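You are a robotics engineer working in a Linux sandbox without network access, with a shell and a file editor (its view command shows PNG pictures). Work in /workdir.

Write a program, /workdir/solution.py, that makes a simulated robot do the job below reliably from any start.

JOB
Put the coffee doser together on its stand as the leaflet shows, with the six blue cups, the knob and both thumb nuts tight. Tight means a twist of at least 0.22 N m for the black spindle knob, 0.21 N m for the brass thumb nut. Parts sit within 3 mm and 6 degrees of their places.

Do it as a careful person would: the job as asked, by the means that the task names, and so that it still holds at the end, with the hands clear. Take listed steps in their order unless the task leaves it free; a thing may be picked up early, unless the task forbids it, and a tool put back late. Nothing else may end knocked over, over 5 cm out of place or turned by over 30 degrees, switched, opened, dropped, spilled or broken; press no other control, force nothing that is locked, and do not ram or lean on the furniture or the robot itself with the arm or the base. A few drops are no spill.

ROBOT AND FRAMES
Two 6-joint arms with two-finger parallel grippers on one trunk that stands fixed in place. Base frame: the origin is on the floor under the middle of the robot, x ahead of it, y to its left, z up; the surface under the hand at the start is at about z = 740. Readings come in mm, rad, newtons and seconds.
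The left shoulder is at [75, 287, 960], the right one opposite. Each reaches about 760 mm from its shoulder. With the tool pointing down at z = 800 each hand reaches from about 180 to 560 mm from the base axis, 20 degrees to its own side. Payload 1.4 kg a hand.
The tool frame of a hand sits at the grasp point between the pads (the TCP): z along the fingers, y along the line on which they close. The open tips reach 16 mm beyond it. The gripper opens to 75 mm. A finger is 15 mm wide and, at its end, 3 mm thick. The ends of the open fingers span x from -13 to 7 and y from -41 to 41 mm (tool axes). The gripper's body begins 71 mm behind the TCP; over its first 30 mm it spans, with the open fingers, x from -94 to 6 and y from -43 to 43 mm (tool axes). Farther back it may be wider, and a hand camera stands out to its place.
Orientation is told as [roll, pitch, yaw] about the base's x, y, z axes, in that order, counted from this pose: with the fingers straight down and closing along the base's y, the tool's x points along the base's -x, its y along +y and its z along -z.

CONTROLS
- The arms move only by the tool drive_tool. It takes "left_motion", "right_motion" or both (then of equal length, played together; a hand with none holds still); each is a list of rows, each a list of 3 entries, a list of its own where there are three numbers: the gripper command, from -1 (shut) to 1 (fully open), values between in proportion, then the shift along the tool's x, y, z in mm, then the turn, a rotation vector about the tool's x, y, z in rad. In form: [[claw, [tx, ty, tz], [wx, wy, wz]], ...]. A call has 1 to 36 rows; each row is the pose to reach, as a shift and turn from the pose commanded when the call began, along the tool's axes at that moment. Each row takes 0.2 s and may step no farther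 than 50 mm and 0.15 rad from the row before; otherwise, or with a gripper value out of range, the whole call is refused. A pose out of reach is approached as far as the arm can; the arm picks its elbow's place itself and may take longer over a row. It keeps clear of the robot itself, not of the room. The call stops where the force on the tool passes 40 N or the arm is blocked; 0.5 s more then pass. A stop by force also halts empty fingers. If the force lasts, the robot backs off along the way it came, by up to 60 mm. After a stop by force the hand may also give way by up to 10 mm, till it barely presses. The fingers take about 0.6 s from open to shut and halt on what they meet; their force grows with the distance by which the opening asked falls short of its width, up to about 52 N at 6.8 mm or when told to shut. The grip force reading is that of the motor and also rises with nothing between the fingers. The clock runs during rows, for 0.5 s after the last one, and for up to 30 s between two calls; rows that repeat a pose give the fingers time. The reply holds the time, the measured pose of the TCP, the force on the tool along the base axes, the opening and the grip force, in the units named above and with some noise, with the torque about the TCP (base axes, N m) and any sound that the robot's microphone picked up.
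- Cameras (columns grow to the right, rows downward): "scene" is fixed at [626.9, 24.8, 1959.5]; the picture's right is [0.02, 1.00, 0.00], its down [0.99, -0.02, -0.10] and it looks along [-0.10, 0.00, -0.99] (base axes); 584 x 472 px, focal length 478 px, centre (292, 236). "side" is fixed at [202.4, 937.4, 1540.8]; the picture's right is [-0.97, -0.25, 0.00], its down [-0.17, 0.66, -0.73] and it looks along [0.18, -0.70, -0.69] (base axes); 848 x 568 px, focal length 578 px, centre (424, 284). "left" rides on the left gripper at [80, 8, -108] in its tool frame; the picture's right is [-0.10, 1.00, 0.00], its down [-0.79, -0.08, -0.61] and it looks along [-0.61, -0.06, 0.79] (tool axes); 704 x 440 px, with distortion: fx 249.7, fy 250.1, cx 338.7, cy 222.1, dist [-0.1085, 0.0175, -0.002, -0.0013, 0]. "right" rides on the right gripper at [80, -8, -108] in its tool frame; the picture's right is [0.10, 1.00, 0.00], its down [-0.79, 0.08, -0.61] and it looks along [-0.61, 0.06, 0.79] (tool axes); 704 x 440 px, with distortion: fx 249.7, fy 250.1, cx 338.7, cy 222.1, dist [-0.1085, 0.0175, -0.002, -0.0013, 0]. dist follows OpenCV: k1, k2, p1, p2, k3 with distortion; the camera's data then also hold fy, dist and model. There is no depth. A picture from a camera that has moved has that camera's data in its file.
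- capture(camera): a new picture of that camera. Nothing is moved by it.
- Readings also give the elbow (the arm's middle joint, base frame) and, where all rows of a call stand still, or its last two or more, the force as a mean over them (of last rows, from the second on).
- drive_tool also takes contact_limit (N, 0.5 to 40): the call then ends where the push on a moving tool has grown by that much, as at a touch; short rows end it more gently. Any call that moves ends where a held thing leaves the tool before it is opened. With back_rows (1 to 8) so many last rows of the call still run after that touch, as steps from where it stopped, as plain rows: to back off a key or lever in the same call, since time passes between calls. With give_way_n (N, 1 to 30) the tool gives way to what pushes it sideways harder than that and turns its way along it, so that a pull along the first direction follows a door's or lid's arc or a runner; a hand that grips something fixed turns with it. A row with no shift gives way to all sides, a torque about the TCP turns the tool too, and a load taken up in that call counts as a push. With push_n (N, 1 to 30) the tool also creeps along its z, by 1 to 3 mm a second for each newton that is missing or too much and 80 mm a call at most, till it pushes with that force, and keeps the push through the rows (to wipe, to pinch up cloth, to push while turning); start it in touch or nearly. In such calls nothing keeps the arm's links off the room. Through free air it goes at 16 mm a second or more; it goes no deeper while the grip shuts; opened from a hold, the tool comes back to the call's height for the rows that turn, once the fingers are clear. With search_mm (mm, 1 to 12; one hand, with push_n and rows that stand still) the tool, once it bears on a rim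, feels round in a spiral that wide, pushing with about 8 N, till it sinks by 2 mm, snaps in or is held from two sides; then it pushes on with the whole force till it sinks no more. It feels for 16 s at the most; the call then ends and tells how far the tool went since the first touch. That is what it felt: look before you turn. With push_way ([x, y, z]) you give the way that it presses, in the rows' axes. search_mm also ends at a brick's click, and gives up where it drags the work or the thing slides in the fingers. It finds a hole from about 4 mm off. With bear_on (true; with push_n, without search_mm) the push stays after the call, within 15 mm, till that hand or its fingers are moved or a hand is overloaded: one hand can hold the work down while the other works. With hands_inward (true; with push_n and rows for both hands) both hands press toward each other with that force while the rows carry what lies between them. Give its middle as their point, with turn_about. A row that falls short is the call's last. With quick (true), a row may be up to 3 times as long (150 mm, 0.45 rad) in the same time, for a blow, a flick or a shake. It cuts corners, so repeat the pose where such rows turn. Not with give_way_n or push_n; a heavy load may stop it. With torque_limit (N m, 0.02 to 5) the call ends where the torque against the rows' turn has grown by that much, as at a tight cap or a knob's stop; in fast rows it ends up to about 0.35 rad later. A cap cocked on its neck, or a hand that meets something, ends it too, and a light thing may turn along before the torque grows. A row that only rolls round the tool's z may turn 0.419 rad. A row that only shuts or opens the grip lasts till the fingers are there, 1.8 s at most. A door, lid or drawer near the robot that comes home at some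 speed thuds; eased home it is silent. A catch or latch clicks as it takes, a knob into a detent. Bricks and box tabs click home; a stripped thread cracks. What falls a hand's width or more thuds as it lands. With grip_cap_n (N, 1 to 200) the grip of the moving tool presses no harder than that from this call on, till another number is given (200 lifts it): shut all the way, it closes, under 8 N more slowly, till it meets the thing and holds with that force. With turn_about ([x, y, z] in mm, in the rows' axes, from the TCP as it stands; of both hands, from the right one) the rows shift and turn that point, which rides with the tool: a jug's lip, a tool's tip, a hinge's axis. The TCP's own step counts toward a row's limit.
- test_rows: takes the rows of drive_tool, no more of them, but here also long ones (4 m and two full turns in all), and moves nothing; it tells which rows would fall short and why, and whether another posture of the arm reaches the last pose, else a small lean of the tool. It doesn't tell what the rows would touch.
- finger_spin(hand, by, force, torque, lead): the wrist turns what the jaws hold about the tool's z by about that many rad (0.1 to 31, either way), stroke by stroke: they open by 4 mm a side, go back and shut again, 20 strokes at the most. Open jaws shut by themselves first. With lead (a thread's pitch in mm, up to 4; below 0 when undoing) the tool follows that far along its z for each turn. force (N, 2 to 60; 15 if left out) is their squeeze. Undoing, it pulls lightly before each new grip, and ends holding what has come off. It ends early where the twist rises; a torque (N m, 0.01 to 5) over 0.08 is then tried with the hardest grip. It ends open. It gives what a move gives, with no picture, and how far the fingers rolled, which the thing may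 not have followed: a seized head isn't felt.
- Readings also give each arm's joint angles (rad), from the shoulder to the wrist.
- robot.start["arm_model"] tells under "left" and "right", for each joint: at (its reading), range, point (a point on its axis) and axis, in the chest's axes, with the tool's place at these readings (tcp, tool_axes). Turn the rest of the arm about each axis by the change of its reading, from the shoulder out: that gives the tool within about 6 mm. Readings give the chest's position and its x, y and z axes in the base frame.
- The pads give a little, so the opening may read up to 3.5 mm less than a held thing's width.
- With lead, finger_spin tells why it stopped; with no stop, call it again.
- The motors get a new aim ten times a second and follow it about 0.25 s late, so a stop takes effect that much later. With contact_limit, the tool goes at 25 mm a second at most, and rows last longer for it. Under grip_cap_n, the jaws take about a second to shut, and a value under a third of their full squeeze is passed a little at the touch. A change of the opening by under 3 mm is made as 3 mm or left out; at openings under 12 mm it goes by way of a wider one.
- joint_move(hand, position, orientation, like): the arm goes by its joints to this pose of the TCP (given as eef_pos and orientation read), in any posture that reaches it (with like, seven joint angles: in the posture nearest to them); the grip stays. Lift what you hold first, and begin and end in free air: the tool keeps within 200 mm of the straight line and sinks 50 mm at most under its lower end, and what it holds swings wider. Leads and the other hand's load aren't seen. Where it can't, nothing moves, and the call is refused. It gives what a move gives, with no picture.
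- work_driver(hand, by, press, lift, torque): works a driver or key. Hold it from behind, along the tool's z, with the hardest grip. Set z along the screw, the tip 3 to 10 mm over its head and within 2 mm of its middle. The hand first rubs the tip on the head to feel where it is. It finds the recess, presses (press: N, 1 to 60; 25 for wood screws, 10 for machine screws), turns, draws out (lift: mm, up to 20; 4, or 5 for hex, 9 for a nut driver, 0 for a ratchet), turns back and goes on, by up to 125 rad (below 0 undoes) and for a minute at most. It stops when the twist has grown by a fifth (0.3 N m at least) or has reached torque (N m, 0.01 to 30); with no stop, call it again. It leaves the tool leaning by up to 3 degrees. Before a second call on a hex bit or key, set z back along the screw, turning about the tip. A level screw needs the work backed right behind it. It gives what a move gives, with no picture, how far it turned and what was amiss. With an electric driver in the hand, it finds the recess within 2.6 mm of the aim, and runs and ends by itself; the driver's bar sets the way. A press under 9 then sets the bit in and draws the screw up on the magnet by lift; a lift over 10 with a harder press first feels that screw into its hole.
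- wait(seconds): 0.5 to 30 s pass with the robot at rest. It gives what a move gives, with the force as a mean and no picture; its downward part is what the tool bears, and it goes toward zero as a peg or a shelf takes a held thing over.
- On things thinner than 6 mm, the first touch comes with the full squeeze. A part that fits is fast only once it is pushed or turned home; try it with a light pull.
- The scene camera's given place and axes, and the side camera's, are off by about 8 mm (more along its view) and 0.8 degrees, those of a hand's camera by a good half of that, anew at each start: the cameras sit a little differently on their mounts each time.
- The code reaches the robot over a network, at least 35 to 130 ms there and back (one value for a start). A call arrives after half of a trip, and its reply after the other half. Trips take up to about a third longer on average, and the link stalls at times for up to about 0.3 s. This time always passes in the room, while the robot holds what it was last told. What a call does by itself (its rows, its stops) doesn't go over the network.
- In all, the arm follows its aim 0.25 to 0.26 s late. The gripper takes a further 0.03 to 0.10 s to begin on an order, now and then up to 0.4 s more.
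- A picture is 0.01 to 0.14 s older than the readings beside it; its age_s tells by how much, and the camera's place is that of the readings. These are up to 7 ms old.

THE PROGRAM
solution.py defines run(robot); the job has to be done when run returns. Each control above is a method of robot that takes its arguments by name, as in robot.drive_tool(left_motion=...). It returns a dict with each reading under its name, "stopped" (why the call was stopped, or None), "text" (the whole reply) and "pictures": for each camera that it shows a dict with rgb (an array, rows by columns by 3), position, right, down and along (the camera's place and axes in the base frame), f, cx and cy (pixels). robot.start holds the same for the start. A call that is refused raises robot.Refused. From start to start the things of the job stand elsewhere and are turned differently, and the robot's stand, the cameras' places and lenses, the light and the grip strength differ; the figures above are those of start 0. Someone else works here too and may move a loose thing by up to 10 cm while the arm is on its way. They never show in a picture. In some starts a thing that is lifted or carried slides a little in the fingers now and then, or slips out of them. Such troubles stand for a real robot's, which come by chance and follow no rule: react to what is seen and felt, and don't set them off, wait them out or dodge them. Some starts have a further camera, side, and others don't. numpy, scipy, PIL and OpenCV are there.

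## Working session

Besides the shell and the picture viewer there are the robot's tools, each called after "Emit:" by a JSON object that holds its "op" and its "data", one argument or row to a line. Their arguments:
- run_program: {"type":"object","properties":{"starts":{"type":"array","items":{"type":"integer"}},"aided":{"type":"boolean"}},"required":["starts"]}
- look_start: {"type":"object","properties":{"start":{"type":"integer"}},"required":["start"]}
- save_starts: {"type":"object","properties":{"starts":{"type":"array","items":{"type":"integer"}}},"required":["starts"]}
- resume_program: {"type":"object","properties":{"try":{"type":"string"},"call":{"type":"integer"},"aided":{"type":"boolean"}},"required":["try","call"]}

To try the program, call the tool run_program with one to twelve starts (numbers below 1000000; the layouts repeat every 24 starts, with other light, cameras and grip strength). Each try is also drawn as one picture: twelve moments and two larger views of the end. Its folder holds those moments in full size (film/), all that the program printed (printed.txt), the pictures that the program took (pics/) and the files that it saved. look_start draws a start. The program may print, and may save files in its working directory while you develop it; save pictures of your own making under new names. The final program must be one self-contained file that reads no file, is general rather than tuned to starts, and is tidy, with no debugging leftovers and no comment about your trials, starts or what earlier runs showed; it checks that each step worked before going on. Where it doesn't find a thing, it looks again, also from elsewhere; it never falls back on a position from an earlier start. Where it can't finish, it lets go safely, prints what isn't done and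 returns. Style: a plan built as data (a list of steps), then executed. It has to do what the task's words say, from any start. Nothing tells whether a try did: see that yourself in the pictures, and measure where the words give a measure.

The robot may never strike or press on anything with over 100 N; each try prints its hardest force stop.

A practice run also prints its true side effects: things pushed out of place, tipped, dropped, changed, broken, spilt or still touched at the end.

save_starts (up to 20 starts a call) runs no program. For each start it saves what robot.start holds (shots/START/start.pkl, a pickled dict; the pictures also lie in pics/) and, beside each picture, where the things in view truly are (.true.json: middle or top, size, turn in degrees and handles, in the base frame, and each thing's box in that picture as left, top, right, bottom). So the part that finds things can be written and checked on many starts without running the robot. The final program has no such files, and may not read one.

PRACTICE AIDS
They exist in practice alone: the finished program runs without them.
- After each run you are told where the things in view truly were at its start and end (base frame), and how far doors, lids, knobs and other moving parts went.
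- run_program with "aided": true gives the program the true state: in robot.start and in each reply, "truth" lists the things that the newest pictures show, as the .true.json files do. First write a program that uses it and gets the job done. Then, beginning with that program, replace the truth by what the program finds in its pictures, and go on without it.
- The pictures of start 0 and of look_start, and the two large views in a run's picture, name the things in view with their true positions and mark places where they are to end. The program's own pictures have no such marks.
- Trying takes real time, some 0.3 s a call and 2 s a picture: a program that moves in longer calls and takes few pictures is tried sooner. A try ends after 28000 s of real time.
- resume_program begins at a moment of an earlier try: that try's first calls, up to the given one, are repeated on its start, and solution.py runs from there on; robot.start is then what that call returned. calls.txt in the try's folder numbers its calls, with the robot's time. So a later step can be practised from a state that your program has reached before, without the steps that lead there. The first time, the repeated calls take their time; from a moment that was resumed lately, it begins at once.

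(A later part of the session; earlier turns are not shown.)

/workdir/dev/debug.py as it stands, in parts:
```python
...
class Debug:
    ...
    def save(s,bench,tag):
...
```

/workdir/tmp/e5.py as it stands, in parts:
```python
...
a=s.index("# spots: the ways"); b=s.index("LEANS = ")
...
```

View /workdir/runs/047_start609/film.png

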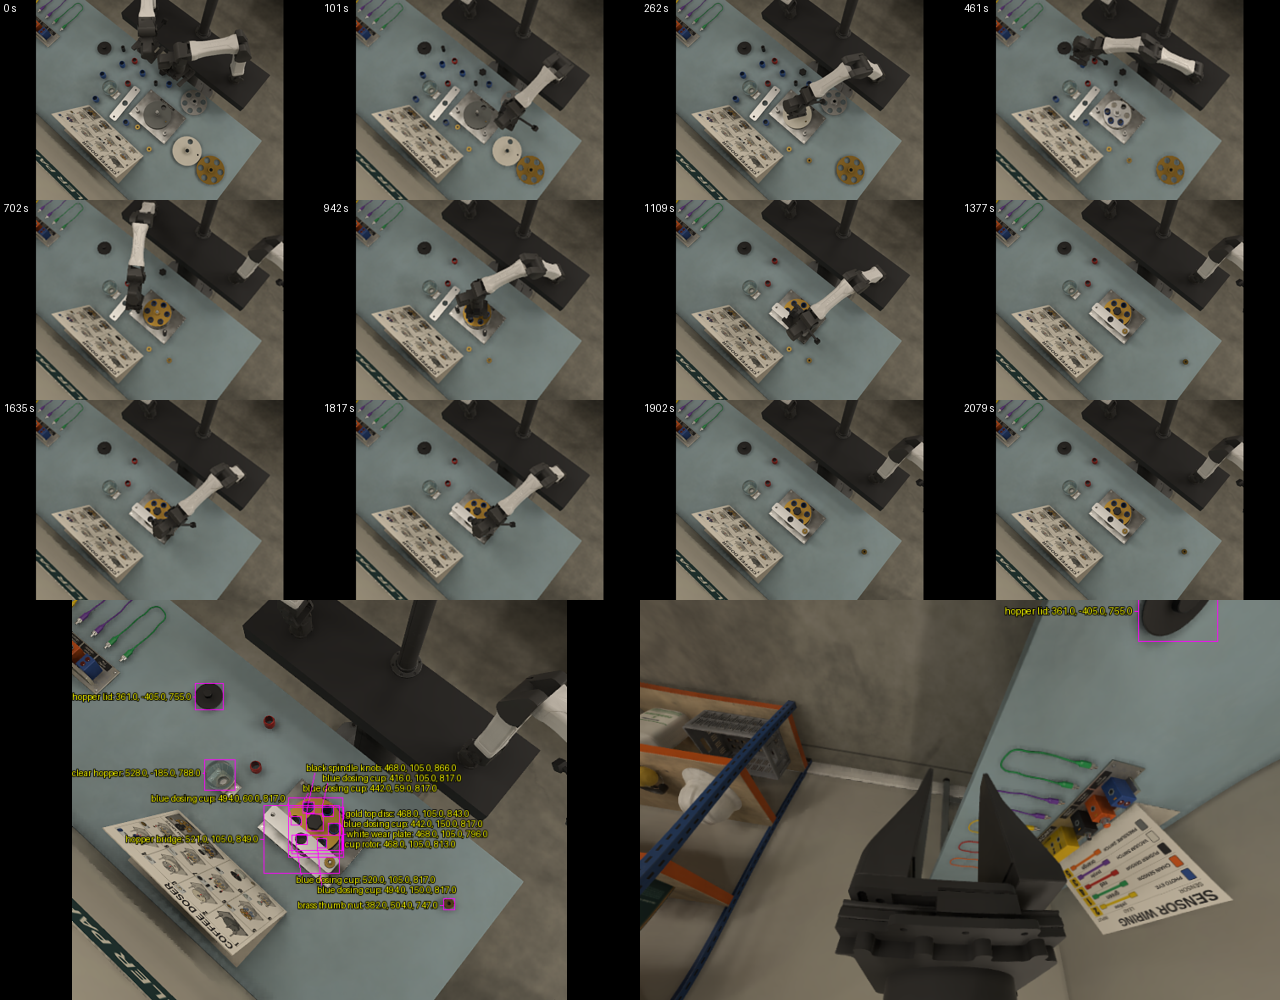

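View /workdir/runs/047_start610/film.png

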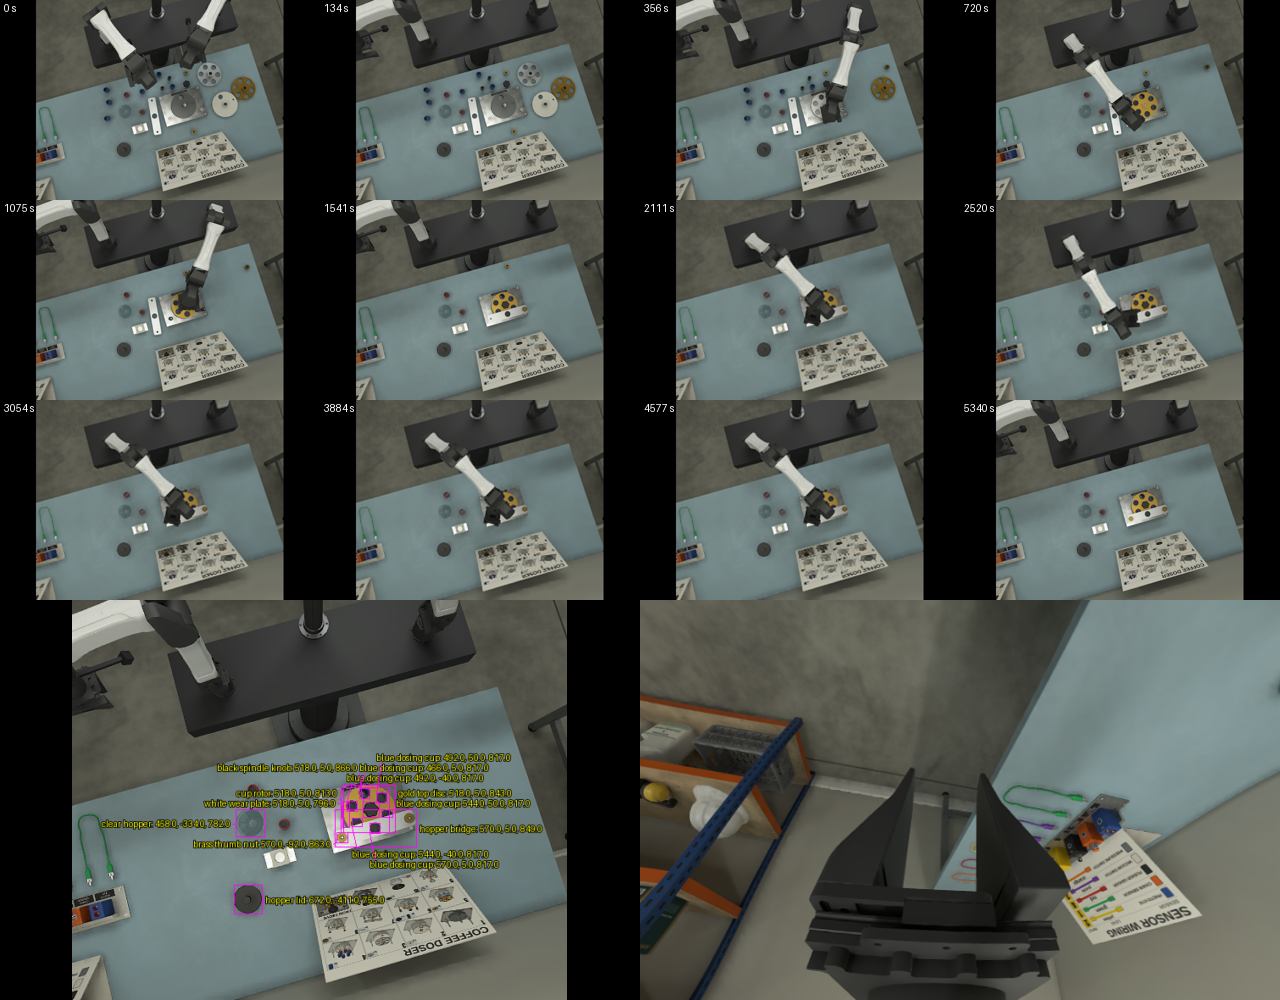

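```bash
cd /workdir; ls runs/047_start609 | head; ls runs/047_start609/pics | wc -l; grep -n "left the tool" -B12 -A30 runs/047_start609/calls.txt | cut -c1-220 | head -80; cat tmp/v1.py
```

```text
calls.txt
film
film.png
pics
printed.txt
solution.py
556
exec(open('/workdir/tmp/off.py').read())
run=sys.argv[1]; want=[int(a) for a in sys.argv[2].split(',')]; sc=float(sys.argv[3]) if len(sys.argv)>3 else 1.2
crop=eval(sys.argv[4]) if len(sys.argv)>4 else None
ims=[]
for v,th in views(run):
    if v.n in want: ims.append(draw(v,[t for t in th if t.name not in('platform','leaflet')],sc,crop))
n=2 if len(ims)>1 else 1
while len(ims)%n: ims.append(0*ims[0])
Image.fromarray(np.vstack([np.hstack(ims[i:i+n]) for i in range(0,len(ims),n)])).save('/workdir/tmp/a.png')
```

```bash
cd /workdir; head -5 runs/047_start609/calls.txt | cut -c1-300; grep -n -i "stop\|left the" runs/047_start609/calls.txt | cut -c1-220 | head -40; echo; grep -n -i "stop\|left the" runs/047_start610/calls.txt | cut -c1-200 | head -60; cat runs/047_start609/printed.txt
```

```text
1 5.4 s drive_tool
2 6.2 s joint_move
3 11.5 s drive_tool
4 12.3 s joint_move
5 12.3 s capture

Trouble: the left arm was stopped: stopped in row 10 (left hand): the held thing left the tool; the commanded pose is now the measured one
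Trouble: the nut does not sit right
Trouble: the nut does not go in
Trouble: the nut does not go in
Trouble: the nut does not go in
Trouble: the nut does not go in
Trouble: the nut does not go in
Not done: put on the nut
Not done: screw down the nut
Not done: put on the nut
Not done: screw down the nut
Not done: put on the hopper
Not done: put on the lid
```

```bash
cd /workdir; cat tmp/common.py; cat tmp/t7.py; cat dev/debug.py; cat tmp/full.py; cat dev/build.py
```

```text
def grab(bench,thing,goal,mouth):
    g=choose(bench,thing,goal,mouth+20)
    print('**',thing.name,g.arm.hand,'cost %.1f lean %.0f yaw %.0f -> %.0f'%(g.cost,np.degrees(np.arccos(-g.hold[2,2])),wrap(yaw_of(thing.pose@g.hold@DOWN))/DEG,wrap(yaw_of(g.goal@g.hold@DOWN))/DEG))
    pick(bench,thing,g); bring(bench,g.arm,g.goal,mouth); return g
def fit(bench,thing,goal,mouth,twist=0):
    g=grab(bench,thing,goal,mouth); lower(bench,g.arm,g.goal,twist); let_go(bench,g.arm,'placed')
    thing.pose=goal
    bench.look(g.arm); print('   end',between(goal,thing.pose)*[1,1,1,1e3,1e3,1e3],DEBUG.truth(bench,thing.name)[:6])

def resume(robot,run,tag):
    bench=Bench(Counting(robot)); DEBUG.load(bench,pickle.load(open('/workdir/runs/%s/state_%s.pkl'%(run,tag),'rb'))); return bench
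exec(open('/workdir/tmp/common.py').read())
def run(robot):
    out=sys.stdout; sys.stdout=open('log.txt','w',buffering=1)
    try:
        bench=resume(robot,RUN,'ready')
        for i,step in list(enumerate(PLAN))[:1]:
            if not attempt(bench,step.action,step): break
            DEBUG.save(bench,'s%02d'%(i+1))
        attempt(bench,recover)
    finally:
        sys.stdout=out; print(''.join(l for l in open('log.txt') if l.startswith(('Trouble','Not done','END','**','==','   raked','   pushed','   settle')))[:3500])
RUN='041_start210'
import pickle,os,time,sys
np.set_printoptions(precision=1,suppress=True,linewidth=200)
class Counting:
    def __init__(s,robot): s._r=robot; s.n=0; s.start=robot.start; s.Refused=robot.Refused; s.truth=None; s.t=0
    def __getattr__(s,k):
        f=getattr(s._r,k)
        def g(**kw):
            s.n+=1; r=f(**kw)
            if r.get('truth'): s.truth=r['truth']
            s.t=r.get('t',s.t)
            if k=='capture': s.pic=r['pictures'][kw['camera']]
            t=r.get('text','')
            odd=[l for l in t.split('\n') if l and not l.startswith(('t:','left_','right_','chest')) and 'joints allow' not in l]
            if odd and k!='capture': print('   [%d %s] %s'%(s.n,k,' | '.join(odd)[:400]))
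            return r
        return g
class Debug:
    looks=[];drives=[]
    def drive(s,arm,start,path,wrench):
        s.drives.append(dict(n=arm.robot.n,hand=arm.hand,start=start,path=path,q=arm.q,aim=arm.aim,drag=arm.drag,load=arm.load,bias=arm.bias,wrench=wrench,F=np.r_[arm.reply[arm.hand+'_ft_force'],arm.reply[arm.hand+'_moment']],held=arm.held and arm.held.name))
        pickle.dump(s.drives,open('drives.pkl','wb'))
    def look(s,bench,arm,view,predicted):
        r=bench.robot; d=between(predicted,view.pose); s.view=view
        sup=' '.join('%s%.2f'%(t.name[:3],v.mean()) for t,v in view.support.items() if t.state!='loose' or norm(t.middle()-origin(arm.pose()))<100)
        print('   look#%d %s d'%(r.n,arm.hand[0]),d[:3],d[3:]*1e3,sup)
        s.looks.append(dict(n=r.n,hand=arm.hand,pose=view.pose,mount=arm.mount,gap=arm.gap,q=arm.q,load=arm.load,things=[(t.name,t.pose,t.state) for t in bench.things],pic={k:v for k,v in r.pic.items() if k!='rgb'},truth=r.truth))
        pickle.dump(s.looks,open('looks.pkl','wb'))
    def truth(s,bench,name):
        return [(t['centre'],t['yaw'],t['tilt']) for t in (bench.robot.truth or []) if name in t['name']]
    def save(s,bench,tag):
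        robot=bench.robot
        bench.robot=None
        for a in bench.arms: a.robot=None
        try:
            import copyreg
            st=dict(things=[(t.name,t.pose,t.state) for t in bench.things],tc=bench.table_colours,denied=[(t.name,t.pose) for t in bench.denied],arms=[{k:(bench.things.index(v) if k=='held' and v else v) for k,v in a.__dict__.items() if k not in('reply','robot')} for a in bench.arms],n=robot.n)
            pickle.dump(st,open('state_%s.pkl'%tag,'wb')); print('== state',tag,'call',robot.n,'t',robot.t)
        finally:
            bench.robot=robot
            for a in bench.arms: a.robot=robot
    def load(s,bench,st):
        bench.things=[]
        for n,p,state in st['things']:
            if n=='spindle': continue
            if n=='platform': n='trunk'
            t=Thing(n,p);t.state=state;bench.things.append(t)
        bench.table_colours=st['tc']; bench.denied=[Thing(*d) for d in st.get('denied',[])]
        for a,d in zip(bench.arms,st['arms']):
            a.__dict__.update(d)
            if d['held'] is not None: a.held=bench.things[d['held']]
        bench.robot.n=st['n']
DEBUG=Debug()
_run=run
def run(robot):
    import traceback
    out=sys.stdout; sys.stdout=open('log.txt','w',buffering=1); r=Counting(robot); t0=time.process_time()
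    try: _run(r)
    except Exception: traceback.print_exc(file=sys.stdout); raise
    finally:
        print('END t',r.t,'calls',r.n,'cpu',time.process_time()-t0); sys.stdout=out
        print(''.join(l for l in open('log.txt') if l.startswith(('Trouble','Not done','END')))[:900])
import sys,glob
src=''.join(open(f).read() for f in sorted(glob.glob('/workdir/src/*.py')))
for extra in sys.argv[1:]: src+='\n\n'+open(extra).read()
open('/workdir/solution.py','w').write(src)
compile(src,'solution.py','exec')
```

```bash
cd /workdir; awk '$2>1000 && $2<1400' runs/047_start609/calls.txt | awk '{printf "%s:%s:%s ", $1,$2,substr($4,1,3)}' | fold -w 220; echo; ls runs/047_start609/pics | tr '\n' ' ' | cut -c1-200; ls runs/047_start609/pics | grep png | tail -170 | head -80 | tr '\n' ' '
```

```text
384:1003.3:dri 385:1016.0:dri 386:1017.4:dri 387:1023.8:dri 388:1023.8:cap 389:1033.7:dri 390:1038.6:dri 391:1038.7:cap 392:1040.3:dri 393:1041.7:dri 394:1043.0:dri 395:1044.3:dri 396:1045.7:dri 397:1047.1:dri 398:1048.6
:dri 399:1049.9:dri 400:1051.3:dri 401:1052.6:dri 402:1054.0:dri 403:1055.3:dri 404:1056.1:dri 405:1057.7:dri 406:1057.7:cap 407:1060.2:dri 408:1060.9:joi 409:1061.0:cap 410:1073.5:dri 411:1073.5:cap 412:1076.7:dri 413:1
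076.7:cap 414:1077.9:dri 415:1078.9:dri 416:1079.8:dri 417:1081.2:dri 418:1081.2:cap 419:1084.0:dri 420:1091.9:dri 421:1092.0:cap 422:1094.4:dri 423:1094.4:cap 424:1097.0:dri 425:1098.7:dri 426:1100.7:dri 427:1102.6:dri 
428:1104.2:dri 429:1104.9:dri 430:1106.3:dri 431:1108.2:dri 432:1108.3:cap 433:1108.9:cap 434:1118.1:dri 435:1118.2:cap 436:1121.4:dri 437:1121.5:cap 438:1123.0:dri 439:1123.0:cap 440:1125.5:dri 441:1128.8:dri 442:1128.8
:cap 443:1131.0:dri 444:1131.1:cap 445:1133.3:dri 446:1135.0:dri 447:1135.1:cap 448:1137.1:dri 449:1138.8:dri 450:1138.9:cap 451:1144.3:dri 452:1145.9:dri 453:1147.6:dri 454:1147.7:cap 455:1149.8:dri 456:1149.9:cap 457:1
151.8:dri 458:1153.6:dri 459:1153.6:cap 460:1155.6:dri 461:1157.4:dri 462:1158.1:dri 463:1159.5:dri 464:1161.4:dri 465:1161.5:cap 466:1163.5:dri 467:1163.5:cap 468:1166.8:dri 469:1166.8:cap 470:1168.1:dri 471:1169.4:dri 
472:1169.5:cap 473:1171.4:dri 474:1172.2:dri 475:1173.5:dri 476:1175.5:dri 477:1175.5:cap 478:1177.5:dri 479:1177.6:cap 480:1180.8:dri 481:1180.9:cap 482:1182.1:dri 483:1183.5:dri 484:1183.5:cap 485:1185.5:dri 486:1186.3
:dri 487:1187.6:dri 488:1189.6:dri 489:1189.6:cap 490:1192.2:dri 491:1193.0:joi 492:1193.7:joi 493:1199.1:dri 494:1199.2:cap 495:1199.8:cap 496:1209.6:dri 497:1209.6:cap 498:1213.3:dri 499:1213.4:cap 500:1214.5:dri 501:1
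215.8:dri 502:1215.9:cap 503:1218.4:dri 504:1221.8:dri 505:1221.8:cap 506:1224.0:dri 507:1224.1:cap 508:1226.3:dri 509:1228.0:dri 510:1228.1:cap 511:1230.1:dri 512:1231.8:dri 513:1231.9:cap 514:1237.3:dri 515:1238.8:dri 
516:1240.6:dri 517:1240.7:cap 518:1242.6:dri 519:1244.4:dri 520:1244.4:cap 521:1246.4:dri 522:1248.2:dri 523:1248.2:cap 524:1253.6:dri 525:1255.2:dri 526:1256.9:dri 527:1257.0:cap 528:1258.9:dri 529:1260.7:dri 530:1260.7
:cap 531:1262.7:dri 532:1264.4:dri 533:1264.5:cap 534:1269.9:dri 535:1271.4:dri 536:1273.2:dri 537:1273.2:cap 538:1275.4:dri 539:1277.1:dri 540:1278.9:dri 541:1280.7:dri 542:1280.7:cap 543:1286.1:dri 544:1287.6:dri 545:1
289.4:dri 546:1289.4:cap 547:1291.6:dri 548:1293.3:dri 549:1295.2:dri 550:1296.9:dri 551:1301.9:dri 552:1303.4:dri 553:1305.2:dri 554:1305.2:cap 555:1307.2:dri 556:1309.0:dri 557:1309.0:cap 558:1311.0:dri 559:1312.8:dri 
560:1317.7:dri 561:1319.5:dri 562:1321.2:dri 563:1323.0:dri 564:1324.5:dri 565:1327.7:dri 566:1328.5:joi 567:1328.5:cap 568:1363.2:dri 569:1363.3:cap 570:1365.3:dri 571:1365.3:cap 572:1367.7:dri 573:1368.4:dri 574:1369.8
:dri 575:1371.7:dri 576:1371.8:cap 577:1372.7:joi 578:1377.2:dri 579:1377.3:cap 580:1377.9:cap 581:1383.7:dri 582:1383.8:cap 583:1387.0:dri 584:1387.1:cap 585:1388.5:dri 586:1388.6:cap 587:1390.9:dri 588:1396.0:dri 589:1
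396.0:cap 590:1398.2:dri 591:1398.2:cap 
000_left.json 000_left.png 000_right.json 000_right.png 000_scene.json 000_scene.png 000_side.json 000_side.png 007_scene.json 007_scene.png 011_right.json 011_right.png 014_right.json 014_right.png 0
358_scene.png 363_left.png 365_left.png 367_left.png 370_left.png 372_left.png 378_left.png 380_left.png 382_left.png 393_left.png 404_left.png 414_left.png 425_left.png 428_left.png 444_left.png 447_scene.png 449_left.png 451_left.png 456_left.png 459_left.png 461_left.png 470_left.png 471_scene.png 473_left.png 475_left.png 477_left.png 480_left.png 482_left.png 485_left.png 488_left.png 492_left.png 494_left.png 497_left.png 503_left.png 505_left.png 507_left.png 511_left.png 516_left.png 518_left.png 520_left.png 523_left.png 528_left.png 533_scene.png 534_scene.png 536_left.png 538_left.png 541_left.png 544_left.png 546_left.png 549_left.png 552_left.png 556_left.png 559_left.png 562_left.png 566_left.png 569_left.png 573_left.png 577_left.png 582_left.png 586_left.png 594_left.png 597_left.png 607_scene.png 609_left.png 611_left.png 616_left.png 619_scene.png 620_scene.png 622_left.png 624_left.png 626_left.png 629_left.png 631_left.png 633_left.png 636_left.png 640_left.png 643_left.png 646_left.png 648_left.png 652_left.png 
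```

```bash
cd /workdir; cat > tmp/m.py <<'E'
import sys
from PIL import Image, ImageDraw
import glob,numpy as np
run=sys.argv[1]; ns=sys.argv[2].split(','); crop=eval(sys.argv[3]) if len(sys.argv)>3 else (0,0,704,440); sc=float(sys.argv[4]) if len(sys.argv)>4 else 1; cols=int(sys.argv[5]) if len(sys.argv)>5 else 3
ims=[]
for n in ns:
    f=glob.glob('/workdir/runs/%s/pics/%03d_*.png'%(run,int(n)))[0]
    im=Image.open(f).convert('RGB').crop(crop); im=im.resize((int(im.width*sc),int(im.height*sc)),Image.LANCZOS)
    ImageDraw.Draw(im).text((3,3),n,fill=(255,255,0)); ims.append(np.array(im))
while len(ims)%cols: ims.append(0*ims[0])
Image.fromarray(np.vstack([np.hstack(ims[i:i+cols]) for i in range(0,len(ims),cols)])).save('/workdir/tmp/a.png')
E
python3 tmp/m.py 047_start609 475,477,480,482,485,488,492,494,497,503,505,507,511,516,528,546 "(230,130,450,290)" 1.8 4
```

```text
(no output)
```

View /workdir/tmp/a.png

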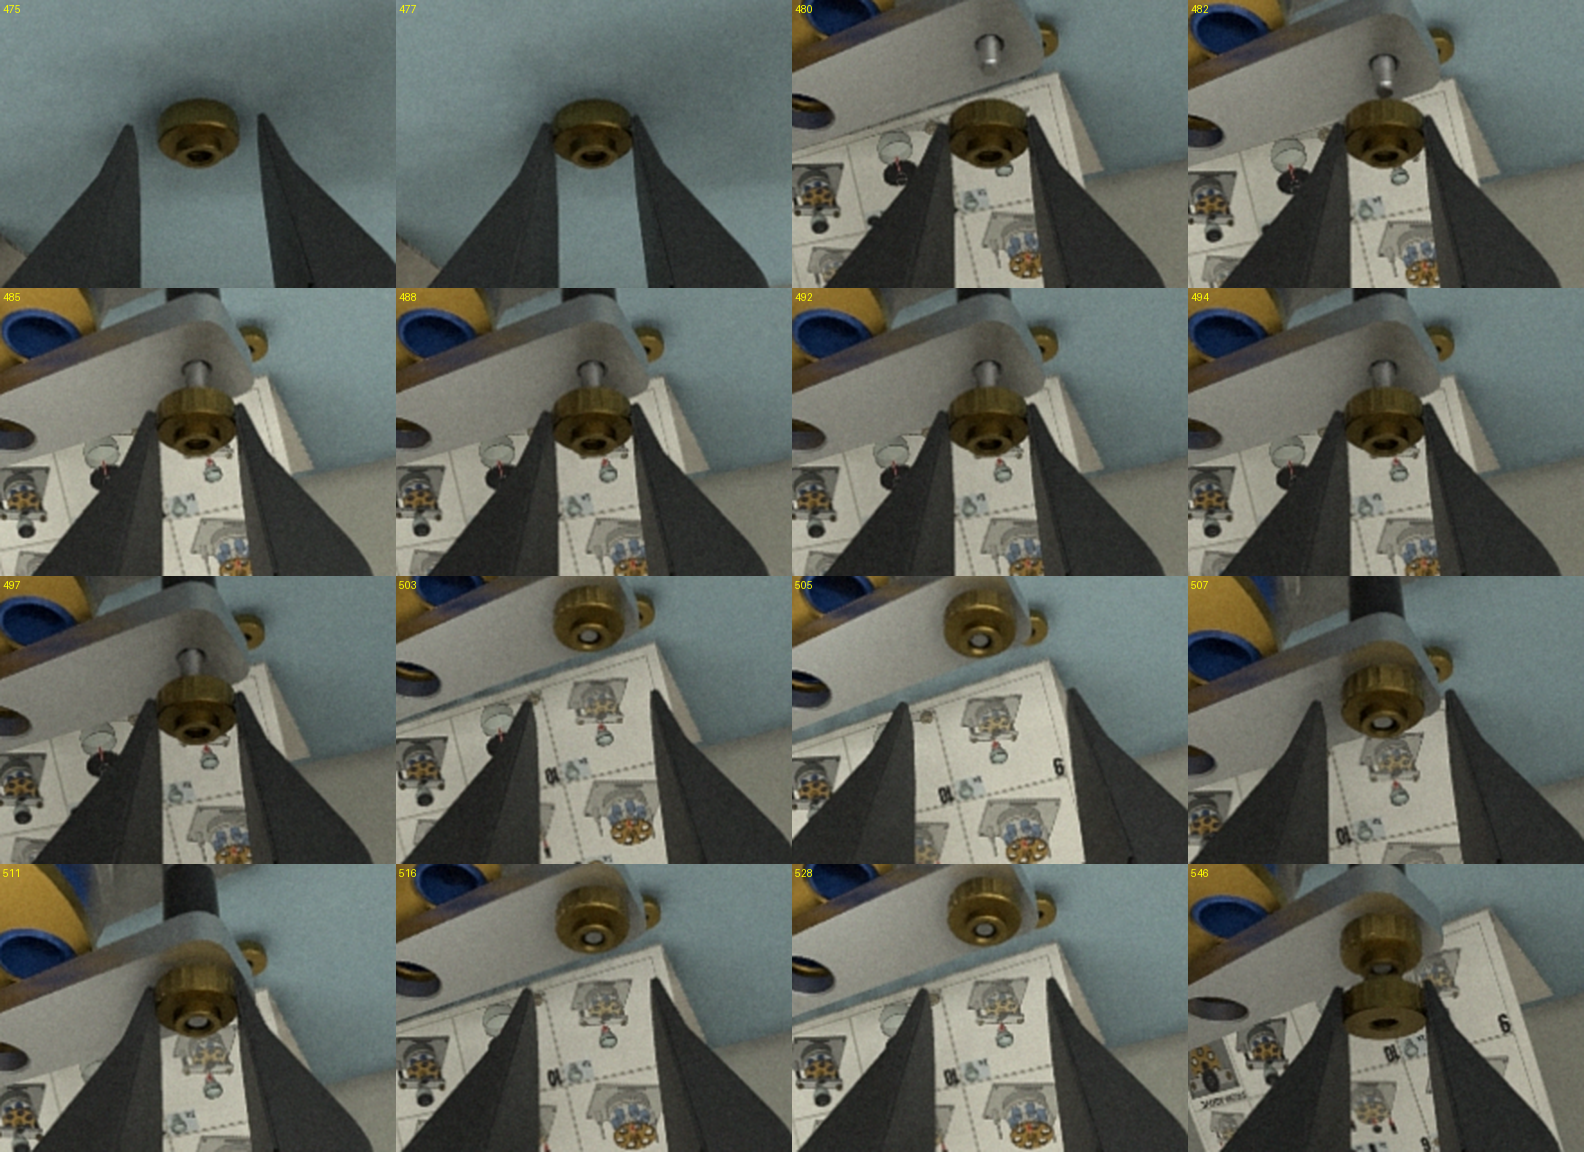

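```bash
cd /workdir; ls runs/047_start610/pics | grep png | tr '\n' ' ' | sed 's/.png//g' | cut -c1-4200; echo; awk '$2>1380 && $2<1800' runs/047_start610/calls.txt | awk '{printf "%s:%s:%s ", $1,$2,substr($4,1,3)}' | fold -w 220
```

```text
000_left 000_right 000_scene 000_side 007_scene 011_right 014_right 016_right 019_right 022_right 025_right 027_right 034_left 037_left 039_left 042_left 044_left 047_left 049_left 053_scene 054_scene 058_left 060_left 066_left 070_left 072_left 077_left 078_scene 080_left 082_left 088_left 091_left 093_left 1008_right 100_left 1017_right 1027_right 102_left 1036_right 1045_right 1055_right 1064_right 1073_right 1082_right 108_left 1092_scene 1094_right 1096_right 1107_right 110_left 1116_right 1125_right 1135_right 1144_right 1153_right 1162_right 1172_right 117_left 1181_right 1190_scene 1192_right 1194_right 1203_right 1212_right 1221_right 122_left 1231_right 123_scene 1240_right 1249_right 1258_right 125_left 1267_right 1277_right 127_left 131_left 135_left 137_left 153_left 154_scene 156_left 158_left 160_left 164_left 166_left 169_left 177_left 178_scene 180_left 182_left 184_left 188_left 190_left 197_left 198_scene 202_right 205_right 208_right 211_right 213_right 221_right 222_scene 225_scene 227_right 229_right 231_right 234_right 237_right 243_right 244_scene 246_right 248_right 250_right 253_right 255_right 259_right 265_right 266_scene 268_right 270_right 273_right 276_right 278_right 286_right 287_scene 291_left 293_left 297_left 301_left 303_left 314_left 315_scene 317_left 319_left 323_left 326_left 328_left 344_left 345_scene 349_right 351_right 355_right 358_right 360_right 375_right 376_scene 380_left 382_left 386_left 389_left 392_left 398_left 400_left 402_left 414_left 424_left 434_left 444_left 454_left 476_left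 479_scene 483_right 485_right 489_right 492_right 494_right 500_right 501_scene 505_left 507_left 511_left 514_left 516_left 521_left 523_left 525_left 535_left 545_left 555_left 567_left 576_left 605_left 608_scene 612_right 614_right 619_right 627_scene 628_scene 631_right 633_right 637_right 640_right 642_right 645_right 648_right 652_right 657_right 661_right 664_right 667_right 674_right 680_right 683_right 692_right 694_right 696_right 707_right 716_right 726_right 736_right 745_right 755_right 764_right 774_right 784_right 793_scene 795_right 797_right 809_right 819_right 828_right 838_right 847_right 857_right 866_right 875_right 885_right 894_scene 896_right 898_right 908_right 917_right 927_right 936_right 945_right 955_right 964_right 974_right 983_right 992_scene 994_right 996_right 

516:1384.4:dri 517:1385.3:dri 518:1391.5:dri 519:1406.1:dri 520:1407.0:dri 521:1413.0:dri 522:1413.1:cap 523:1424.2:dri 524:1425.0:dri 525:1431.0:dri 526:1443.5:dri 527:1444.3:dri 528:1450.3:dri 529:1452.7:dri 530:1454.9
:dri 531:1455.0:cap 532:1456.7:dri 533:1458.1:dri 534:1459.5:dri 535:1460.9:dri 536:1462.3:dri 537:1463.8:dri 538:1465.2:dri 539:1466.6:dri 540:1468.1:dri 541:1469.5:dri 542:1470.9:dri 543:1472.3:dri 544:1473.8:dri 545:1
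475.2:dri 546:1476.6:dri 547:1478.0:dri 548:1479.5:dri 549:1480.9:dri 550:1482.3:dri 551:1483.7:dri 552:1485.2:dri 553:1486.6:dri 554:1488.0:dri 555:1489.4:dri 556:1490.8:dri 557:1491.7:dri 558:1493.1:dri 559:1493.2:cap 
560:1495.7:dri 561:1496.5:joi 562:1496.6:cap 563:1505.9:dri 564:1513.8:dri 565:1515.8:dri 566:1515.9:cap 567:1519.2:dri 568:1519.3:cap 569:1520.4:dri 570:1521.5:dri 571:1522.5:dri 572:1523.9:dri 573:1524.0:cap 574:1526.0
:dri 575:1526.8:joi 576:1528.2:dri 577:1530.5:dri 578:1531.3:joi 579:1539.1:dri 580:1541.3:dri 581:1541.4:cap 582:1542.0:cap 583:1551.4:dri 584:1553.4:dri 585:1553.5:cap 586:1556.9:dri 587:1557.0:cap 588:1558.1:dri 589:1
559.2:dri 590:1560.6:dri 591:1560.7:cap 592:1563.2:dri 593:1570.5:dri 594:1570.6:cap 595:1573.1:dri 596:1573.2:cap 597:1575.4:dri 598:1577.3:dri 599:1577.4:cap 600:1579.4:dri 601:1581.2:dri 602:1581.3:cap 603:1586.7:dri 
604:1588.3:dri 605:1590.2:dri 606:1590.3:cap 607:1592.3:dri 608:1594.2:dri 609:1595.8:dri 610:1597.6:dri 611:1597.7:cap 612:1603.2:dri 613:1604.8:dri 614:1606.6:dri 615:1606.7:cap 616:1608.7:dri 617:1610.6:dri 618:1610.7
:cap 619:1612.9:dri 620:1614.7:dri 621:1614.8:cap 622:1620.3:dri 623:1621.9:dri 624:1623.7:dri 625:1625.5:dri 626:1627.3:dri 627:1627.5:cap 628:1629.7:dri 629:1631.6:dri 630:1636.7:dri 631:1638.3:dri 632:1640.1:dri 633:1
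640.2:cap 634:1642.5:dri 635:1644.3:dri 636:1644.4:cap 637:1646.4:dri 638:1648.2:dri 639:1653.2:dri 640:1654.9:dri 641:1656.7:dri 642:1657.5:dri 643:1658.9:dri 644:1661.0:dri 645:1661.1:cap 646:1665.9:dri 647:1666.0:cap 
648:1669.1:dri 649:1669.2:cap 650:1670.5:dri 651:1678.9:dri 652:1685.6:dri 653:1695.2:dri 654:1702.3:dri 655:1711.5:dri 656:1718.2:dri 657:1726.6:dri 658:1732.4:dri 659:1732.5:cap 660:1741.4:dri 661:1747.2:dri 662:1756.5
:dri 663:1762.3:dri 664:1771.9:dri 665:1778.2:dri 666:1787.4:dri 667:1794.1:dri 668:1794.2:cap 
```

```bash
cd /workdir; python3 tmp/m.py 047_start610 612,614,619,631,633,637,640,642,645,657,674,683,692,694,696,707 "(230,130,450,290)" 1.8 4
```

```text
(no output)
```

View /workdir/tmp/a.png

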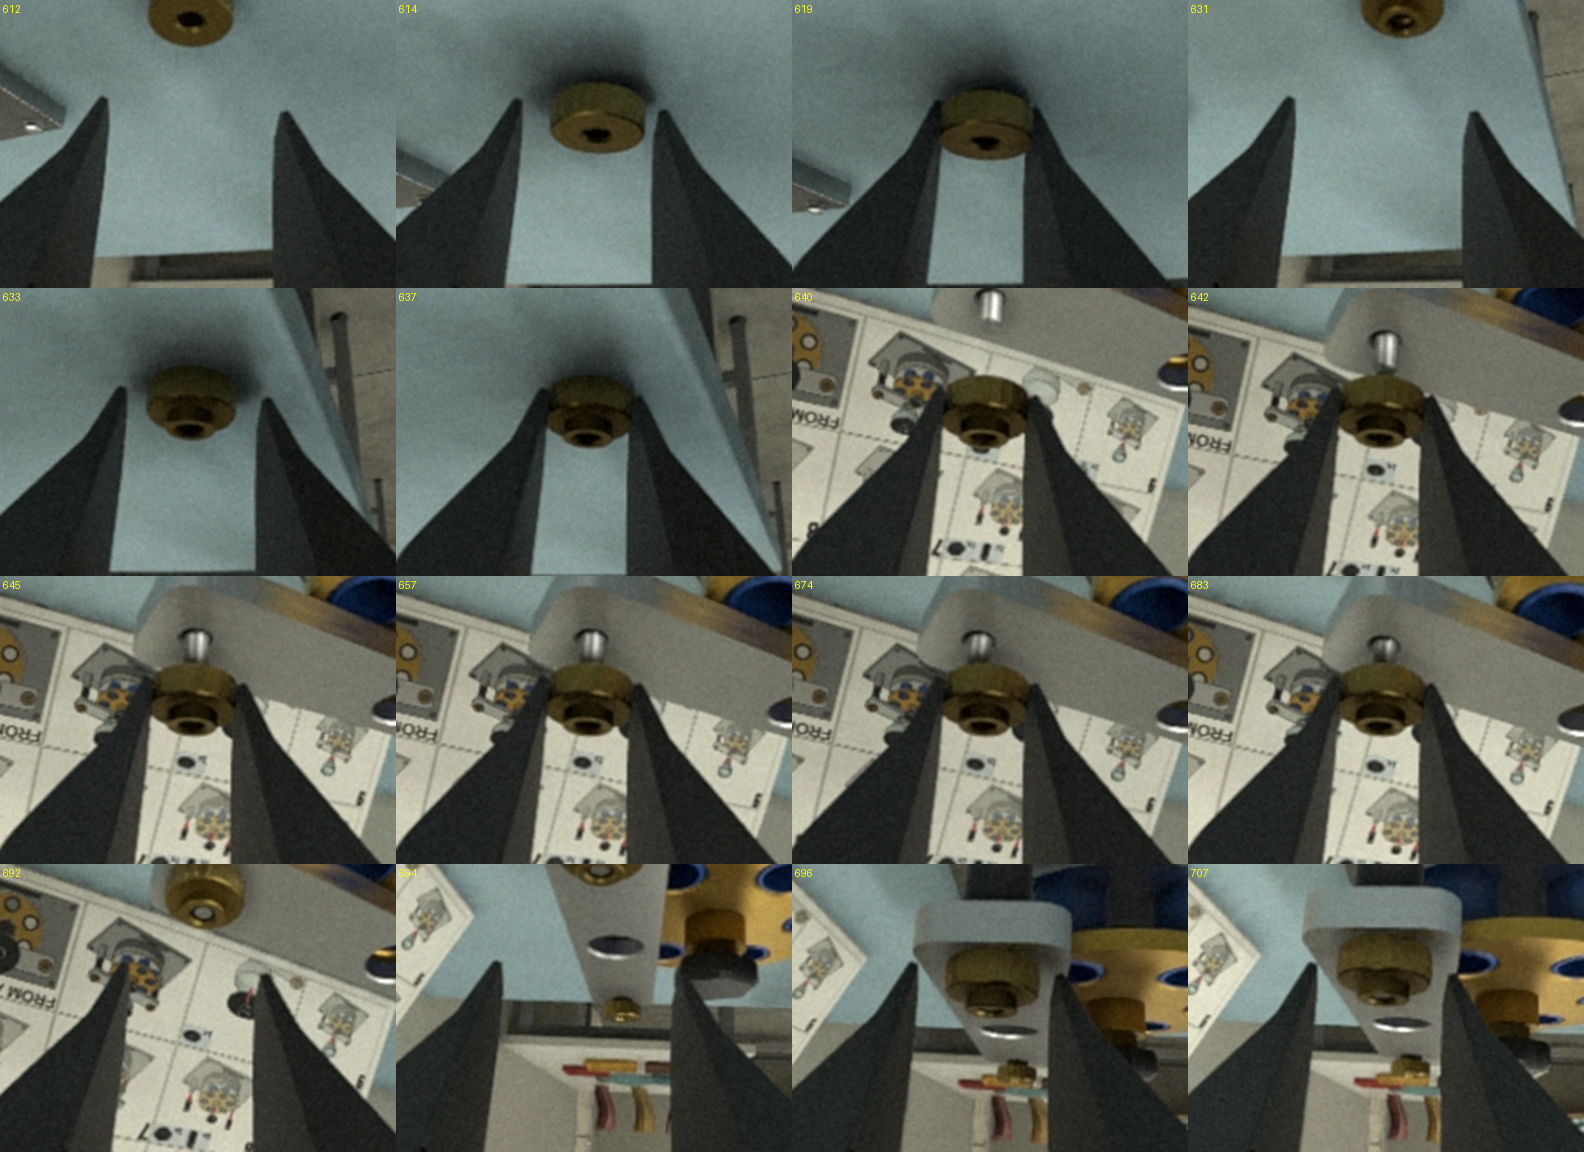

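```bash
cd /workdir; for d in runs/0[2-4]*; do f=$d/log.txt; [ -f $f ] || continue; if grep -q "Trouble.*\(left the tool\|slipped out\)" $f; then echo "$d: $(grep -B30 "Trouble.*\(left the tool\|slipped out\)" $f | grep "^\*\*\|^Trouble.*\(left the tool\|slipped\)" | grep -B1 "^Trouble" | cut -c1-70 | tr '\n' '|')  END: $(grep -c '^Not done' $f)"; fi; done | cut -c1-330; ls runs | wc -l; grep -l "left the tool\|slipped" runs/0[34]*/printed.txt | tr '\n' ' '
```

```text
runs/038_start233: ** pick rotor [319.5 247.9 740. ] left cost 0.7 lean 23 yaw -47 -> -31|Trouble: the left arm was stopped: stopped in row 6 (left hand): the h|  END: 0
runs/040_start244: ** pick bridge [488.5  33.9 740. ] left cost 7.2 lean 23 yaw 0 -> -91 |Trouble: the left arm was stopped: stopped in row 4 (left hand): the h|  END: 0
runs/046_start474: Trouble: the right arm was stopped: stopped in row 3 (right hand): the|** stroke right cost 10.2 lean 52 [ 70. -20.] t 2425.3|Trouble: the right arm was stopped: stopped in row 4 (right hand): the|  END: 0
123
runs/038_start233/printed.txt runs/040_start244/printed.txt runs/042_start405/printed.txt runs/042_start407/printed.txt runs/042_start411/printed.txt runs/046_start474/printed.txt runs/047_start609/printed.txt runs/047_start610/printed.txt 
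```

```bash
cd /workdir; cat tmp/off.py; grep -n "#dbg" src/*.py | cut -c1-200; cat tmp/p6.py
```

```text
exec(open('/workdir/dev/lib.py').read())
exec(open('/workdir/dev/debug.py').read())
np.set_printoptions(precision=2,suppress=True,linewidth=190)
class Fake:
    def __init__(s,start=0): s.start=pickle.load(open(f'/workdir/shots/{start}/start.pkl','rb')); s.n=0
def load(run,tag):
    b=Bench(Fake()); DEBUG.load(b,pickle.load(open(glob.glob('/workdir/runs/%s*/state_%s.pkl'%(run,tag))[0],'rb'))); return b
from PIL import Image
def views(run):
    d=glob.glob('/workdir/runs/%s*'%run)[0]
    looks=pickle.load(open(d+'/looks.pkl','rb'))
    files={}
    for f in sorted(glob.glob(d+'/pics/*.json')):
        if 'true' in f: continue
        j=json.load(open(f)); files[tuple(np.round(j['position'],1))]=f[:-5]+'.png'
    for L in looks:
        f=files.get(tuple(np.round(L['pic']['position'],1)))
        if not f: continue
        v=View({**L['pic'],'rgb':np.array(Image.open(f).convert('RGB'))}); v.pose=L['pose']; v.mount=L['mount']; v.gap=L['gap']
        th=[]
        for n,p,s in L['things']:
            if n=='spindle': continue
            if n=='platform': n='trunk'
            t=Thing(n,p);t.state=s;th.append(t)
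        v.table_colour=v.measure_table(th); v.n=L['n']; v.L=L
        yield v,th
def rigid(A,B):
    a,b=A.mean(0),B.mean(0); H=(A-a).T@(B-b); t=np.arctan2(H[0,1]-H[1,0],H[0,0]+H[1,1]); R=turn(2,t)[:2,:2]; return lambda P:(P-a)@R.T+b
def compare(things,s):
    T=truth(s); pairs=[]
    for n,c,yaw in T:
        t=min([t for t in things if t.name==n],key=lambda t:norm(origin(t.pose)[:2]-c[:2])); pairs.append((n,c,yaw,t))
    f=rigid(np.array([origin(p[3].pose)[:2] for p in pairs]),np.array([p[1][:2] for p in pairs]))
    return [(n,norm(f(origin(t.pose)[:2])-c[:2]),wrap(yaw_of(t.pose)-(yaw+90*(n!='bridge'))*DEG,t.kind.period)/DEG if t.kind.period else 0) for n,c,yaw,t in pairs]
src/e_arm.py:199:        DEBUG.drive(self, start, path, wrench)  #dbg
src/f_bench.py:90:        print('   find', name, [(round(float(s), 2), origin(t.pose).round(1).tolist(), round(tilt_of(t.pose) / DEG)) for s, t in found[:count]])  #dbg
src/f_bench.py:119:                    print('   gone', thing.name, origin(thing.pose), round(score, 2), origin(probe.pose))  #dbg
src/f_bench.py:159:                    print('   shifted', between(thing.pose, probe.pose))  #dbg
src/f_bench.py:171:        print('   slide', fits[0][0], fits[1][0], between(fits[0][1], fits[1][1]) * [1, 1, 1, 1e3, 1e3, 1e3]) if fits[1][0] > fits[0][0] + 0.03 else 0  #dbg
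src/f_bench.py:173:            print('   SLID')  #dbg
src/f_bench.py:213:                print('   wide', fit.quality, wide.quality)  #dbg
src/f_bench.py:218:            print('   surprise', surprise * [1, 1, 1, 1e3, 1e3, 1e3])  #dbg
src/f_bench.py:221:        predicted = view.pose  #dbg
src/f_bench.py:223:        view.support = fit.support  #dbg
src/f_bench.py:231:        DEBUG.look(self, arm, view, predicted)  #dbg
src/g_planner.py:100:    if lack < 0: print('   route lacks', lack)  #dbg
src/h_skills.py:64:    print('   mount', between(nominal_mount(arm.side), arm.mount) * [1, 1, 1, 1e3, 1e3, 1e3])  #dbg
src/h_skills.py:80:    DEBUG.save(bench, 'ready')  #dbg
src/i_handling.py:53:    print('   settle', between(arm.pose(), thing.pose @ hold) * [1, 1, 1, 1e3, 1e3, 1e3])  #dbg
src/i_handling.py:60:    print('   gap', arm.gap, arm.reply[arm.hand + '_grasp_force'])  #dbg
src/i_handling.py:67:    print('   hold', between(hold, arm.hold) * [1, 1, 1, 1e3, 1e3, 1e3])  #dbg
src/i_handling.py:73:    print('** pick', thing.name, origin(thing.pose), arm.hand, 'cost %.1f lean %.0f yaw %.0f -> %.0f' % (grasp.cost, np.degrees(np.arccos(-grasp.hold[2, 2])), wrap(yaw_of(thing.po
src/i_handling.py:81:    hold = arm.hold  #dbg
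src/i_handling.py:84:    view = DEBUG.view  #dbg
src/i_handling.py:85:    if bench.shows(view, arm.held) < 1.7: print('   NOT SHOWN')  #dbg
src/i_handling.py:88:    print('   slid', between(hold, arm.hold) * [1, 1, 1, 1e3, 1e3, 1e3])  #dbg
src/i_handling.py:112:        print('   stuck' if short else '   at', stuck, miss * [1, 1, 1, 1e3, 1e3, 1e3], aside, arm.reply[arm.hand + '_ft_force'], arm.gap)  #dbg
src/i_handling.py:149:    print('   down', misfit(arm, place) * [1, 1, 1, 1e3, 1e3, 1e3])  #dbg
src/i_handling.py:217:            print('   direct %.1f stop %.1f' % (grasp.cost, stop.cost))  #dbg
src/i_handling.py:234:    print('   end', miss * [1, 1, 1, 1e3, 1e3, 1e3], bench.shows(view, thing), DEBUG.truth(bench, thing.name)[:6])  #dbg
src/i_raking.py:19:    print('** haven', cost, spot)  #dbg
src/i_raking.py:53:    print('   settle', misfit(arm, start) * [1, 1, 1, 1e3, 1e3, 1e3])  #dbg
src/i_raking.py:57:    print('   pushed', between(end, arm.pose()) * [1, 1, 1, 1e3, 1e3, 1e3], arm.reply[arm.hand + '_ft_force'])  #dbg
src/i_raking.py:80:        print('   raked', origin(part.pose), found[0][0], origin(found[0][1].pose), DEBUG.truth(bench, part.name))  #dbg
src/j_screwing.py:22:    print('** stroke', stroke[0].hand, 'cost %.1f lean %.0f' % (cost, np.degrees(np.arccos(-stroke[1][2, 2]))), np.array(stroke[2:]) / DEG, 't', bench.robot.t)  #dbg
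src/j_screwing.py:51:        print('   height %.1f seen' % self.height, between(self.seat, self.thing.pose)[:3], misfit_tool(self))  #dbg
src/j_screwing.py:63:        print('   stroke yaw %.0f gap %.1f' % (self.yaw() / DEG, self.arm.gap), self.arm.reply[self.arm.hand + '_ft_force'], self.arm.reply[self.arm.hand + '_moment'], misfit_tool
src/j_screwing.py:80:            print('   twist', arm.reply[arm.hand + '_moment'][2], '%.2f yaw %.1f' % (wound, (self.yaw() - self.first) / DEG), (arm.aim - arm.q) * 1e3, arm.bias * 1e3, arm.gap)  #d
src/j_screwing.py:108:def misfit_tool(s): return between(s.tool(s.yaw(), s.height), s.arm.pose()) * [1, 1, 1, 1e3, 1e3, 1e3]  #dbg
src/j_screwing.py:113:    print('   tight', DEBUG.truth(bench, thing.name))  #dbg
src/k_plan.py:87:            DEBUG.save(bench, 's%02d' % (len(PLAN) - len(steps)))  #dbg
# dry planning from saved ready states
exec(open('/workdir/tmp/off.py').read())
import io,contextlib
class V:
    def pixels(s,P): return P
    def colour_score(s,c,P): return 1.0*(P[...,0]>s.edge)*(P[...,1]<600)
for run in sys.argv[1:]:
    b=load(run,'ready'); b.robot.t=0
    S=b.one('stand').pose; v=V(); v.edge=S[0,3]-273
    out=[]
    def stand_back(b): pass
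    b.overview=lambda:v; b.gone=lambda v:[]
    def hunt(b): pass
    def pick(b,g):
        g.arm.held=g.thing; out.append('%s:%s%.0f/%.0f%s'%(g.thing.name[:3],g.arm.hand[0],g.cost,np.degrees(np.arccos(-g.hold[2,2])),'~%.0f,%.0f'%(tilt_of(g.goal)/DEG,norm(origin(g.hold)[:2])) if g.thing.name=='bridge' else ''))
    def set_down(b,arm,pl): arm.held.pose=pl; arm.held=None; out[-1]+='>(%.0f,%.0f)'%tuple(origin(pl)[:2])
    t0=time.time()
    for st in PLAN:
        goal=None if st.place is None else S@st.place
        try:
          with contextlib.redirect_stdout(io.StringIO()):
            if st.action is make_room: make_room(b,st); out.append('|')
            elif st.action is put_on:
                g=fetch(b,st.part,ends_at(b,st,goal)); g.thing.pose=goal; g.thing.state='placed'; g.arm.held=None; last=g.thing
            else:
                last.pose=goal; k=best_stroke(b,last,goal); out.append('[%s%.0f/%.0f]'%(k[0].hand[0],(k[2]-k[3])/DEG,np.degrees(np.arccos(-k[1][2,2]))))
        except Trouble as e:
            out.append('!!'+st.part+' '+str(e)[:8]); l=b.all(st.part,'loose')
            last=l[0] if l else Thing(st.part,goal); last.pose=goal; last.state='placed'
    print('L%d'%(int(run.split('start')[1])%24),run,' '.join(out),flush=True)
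```

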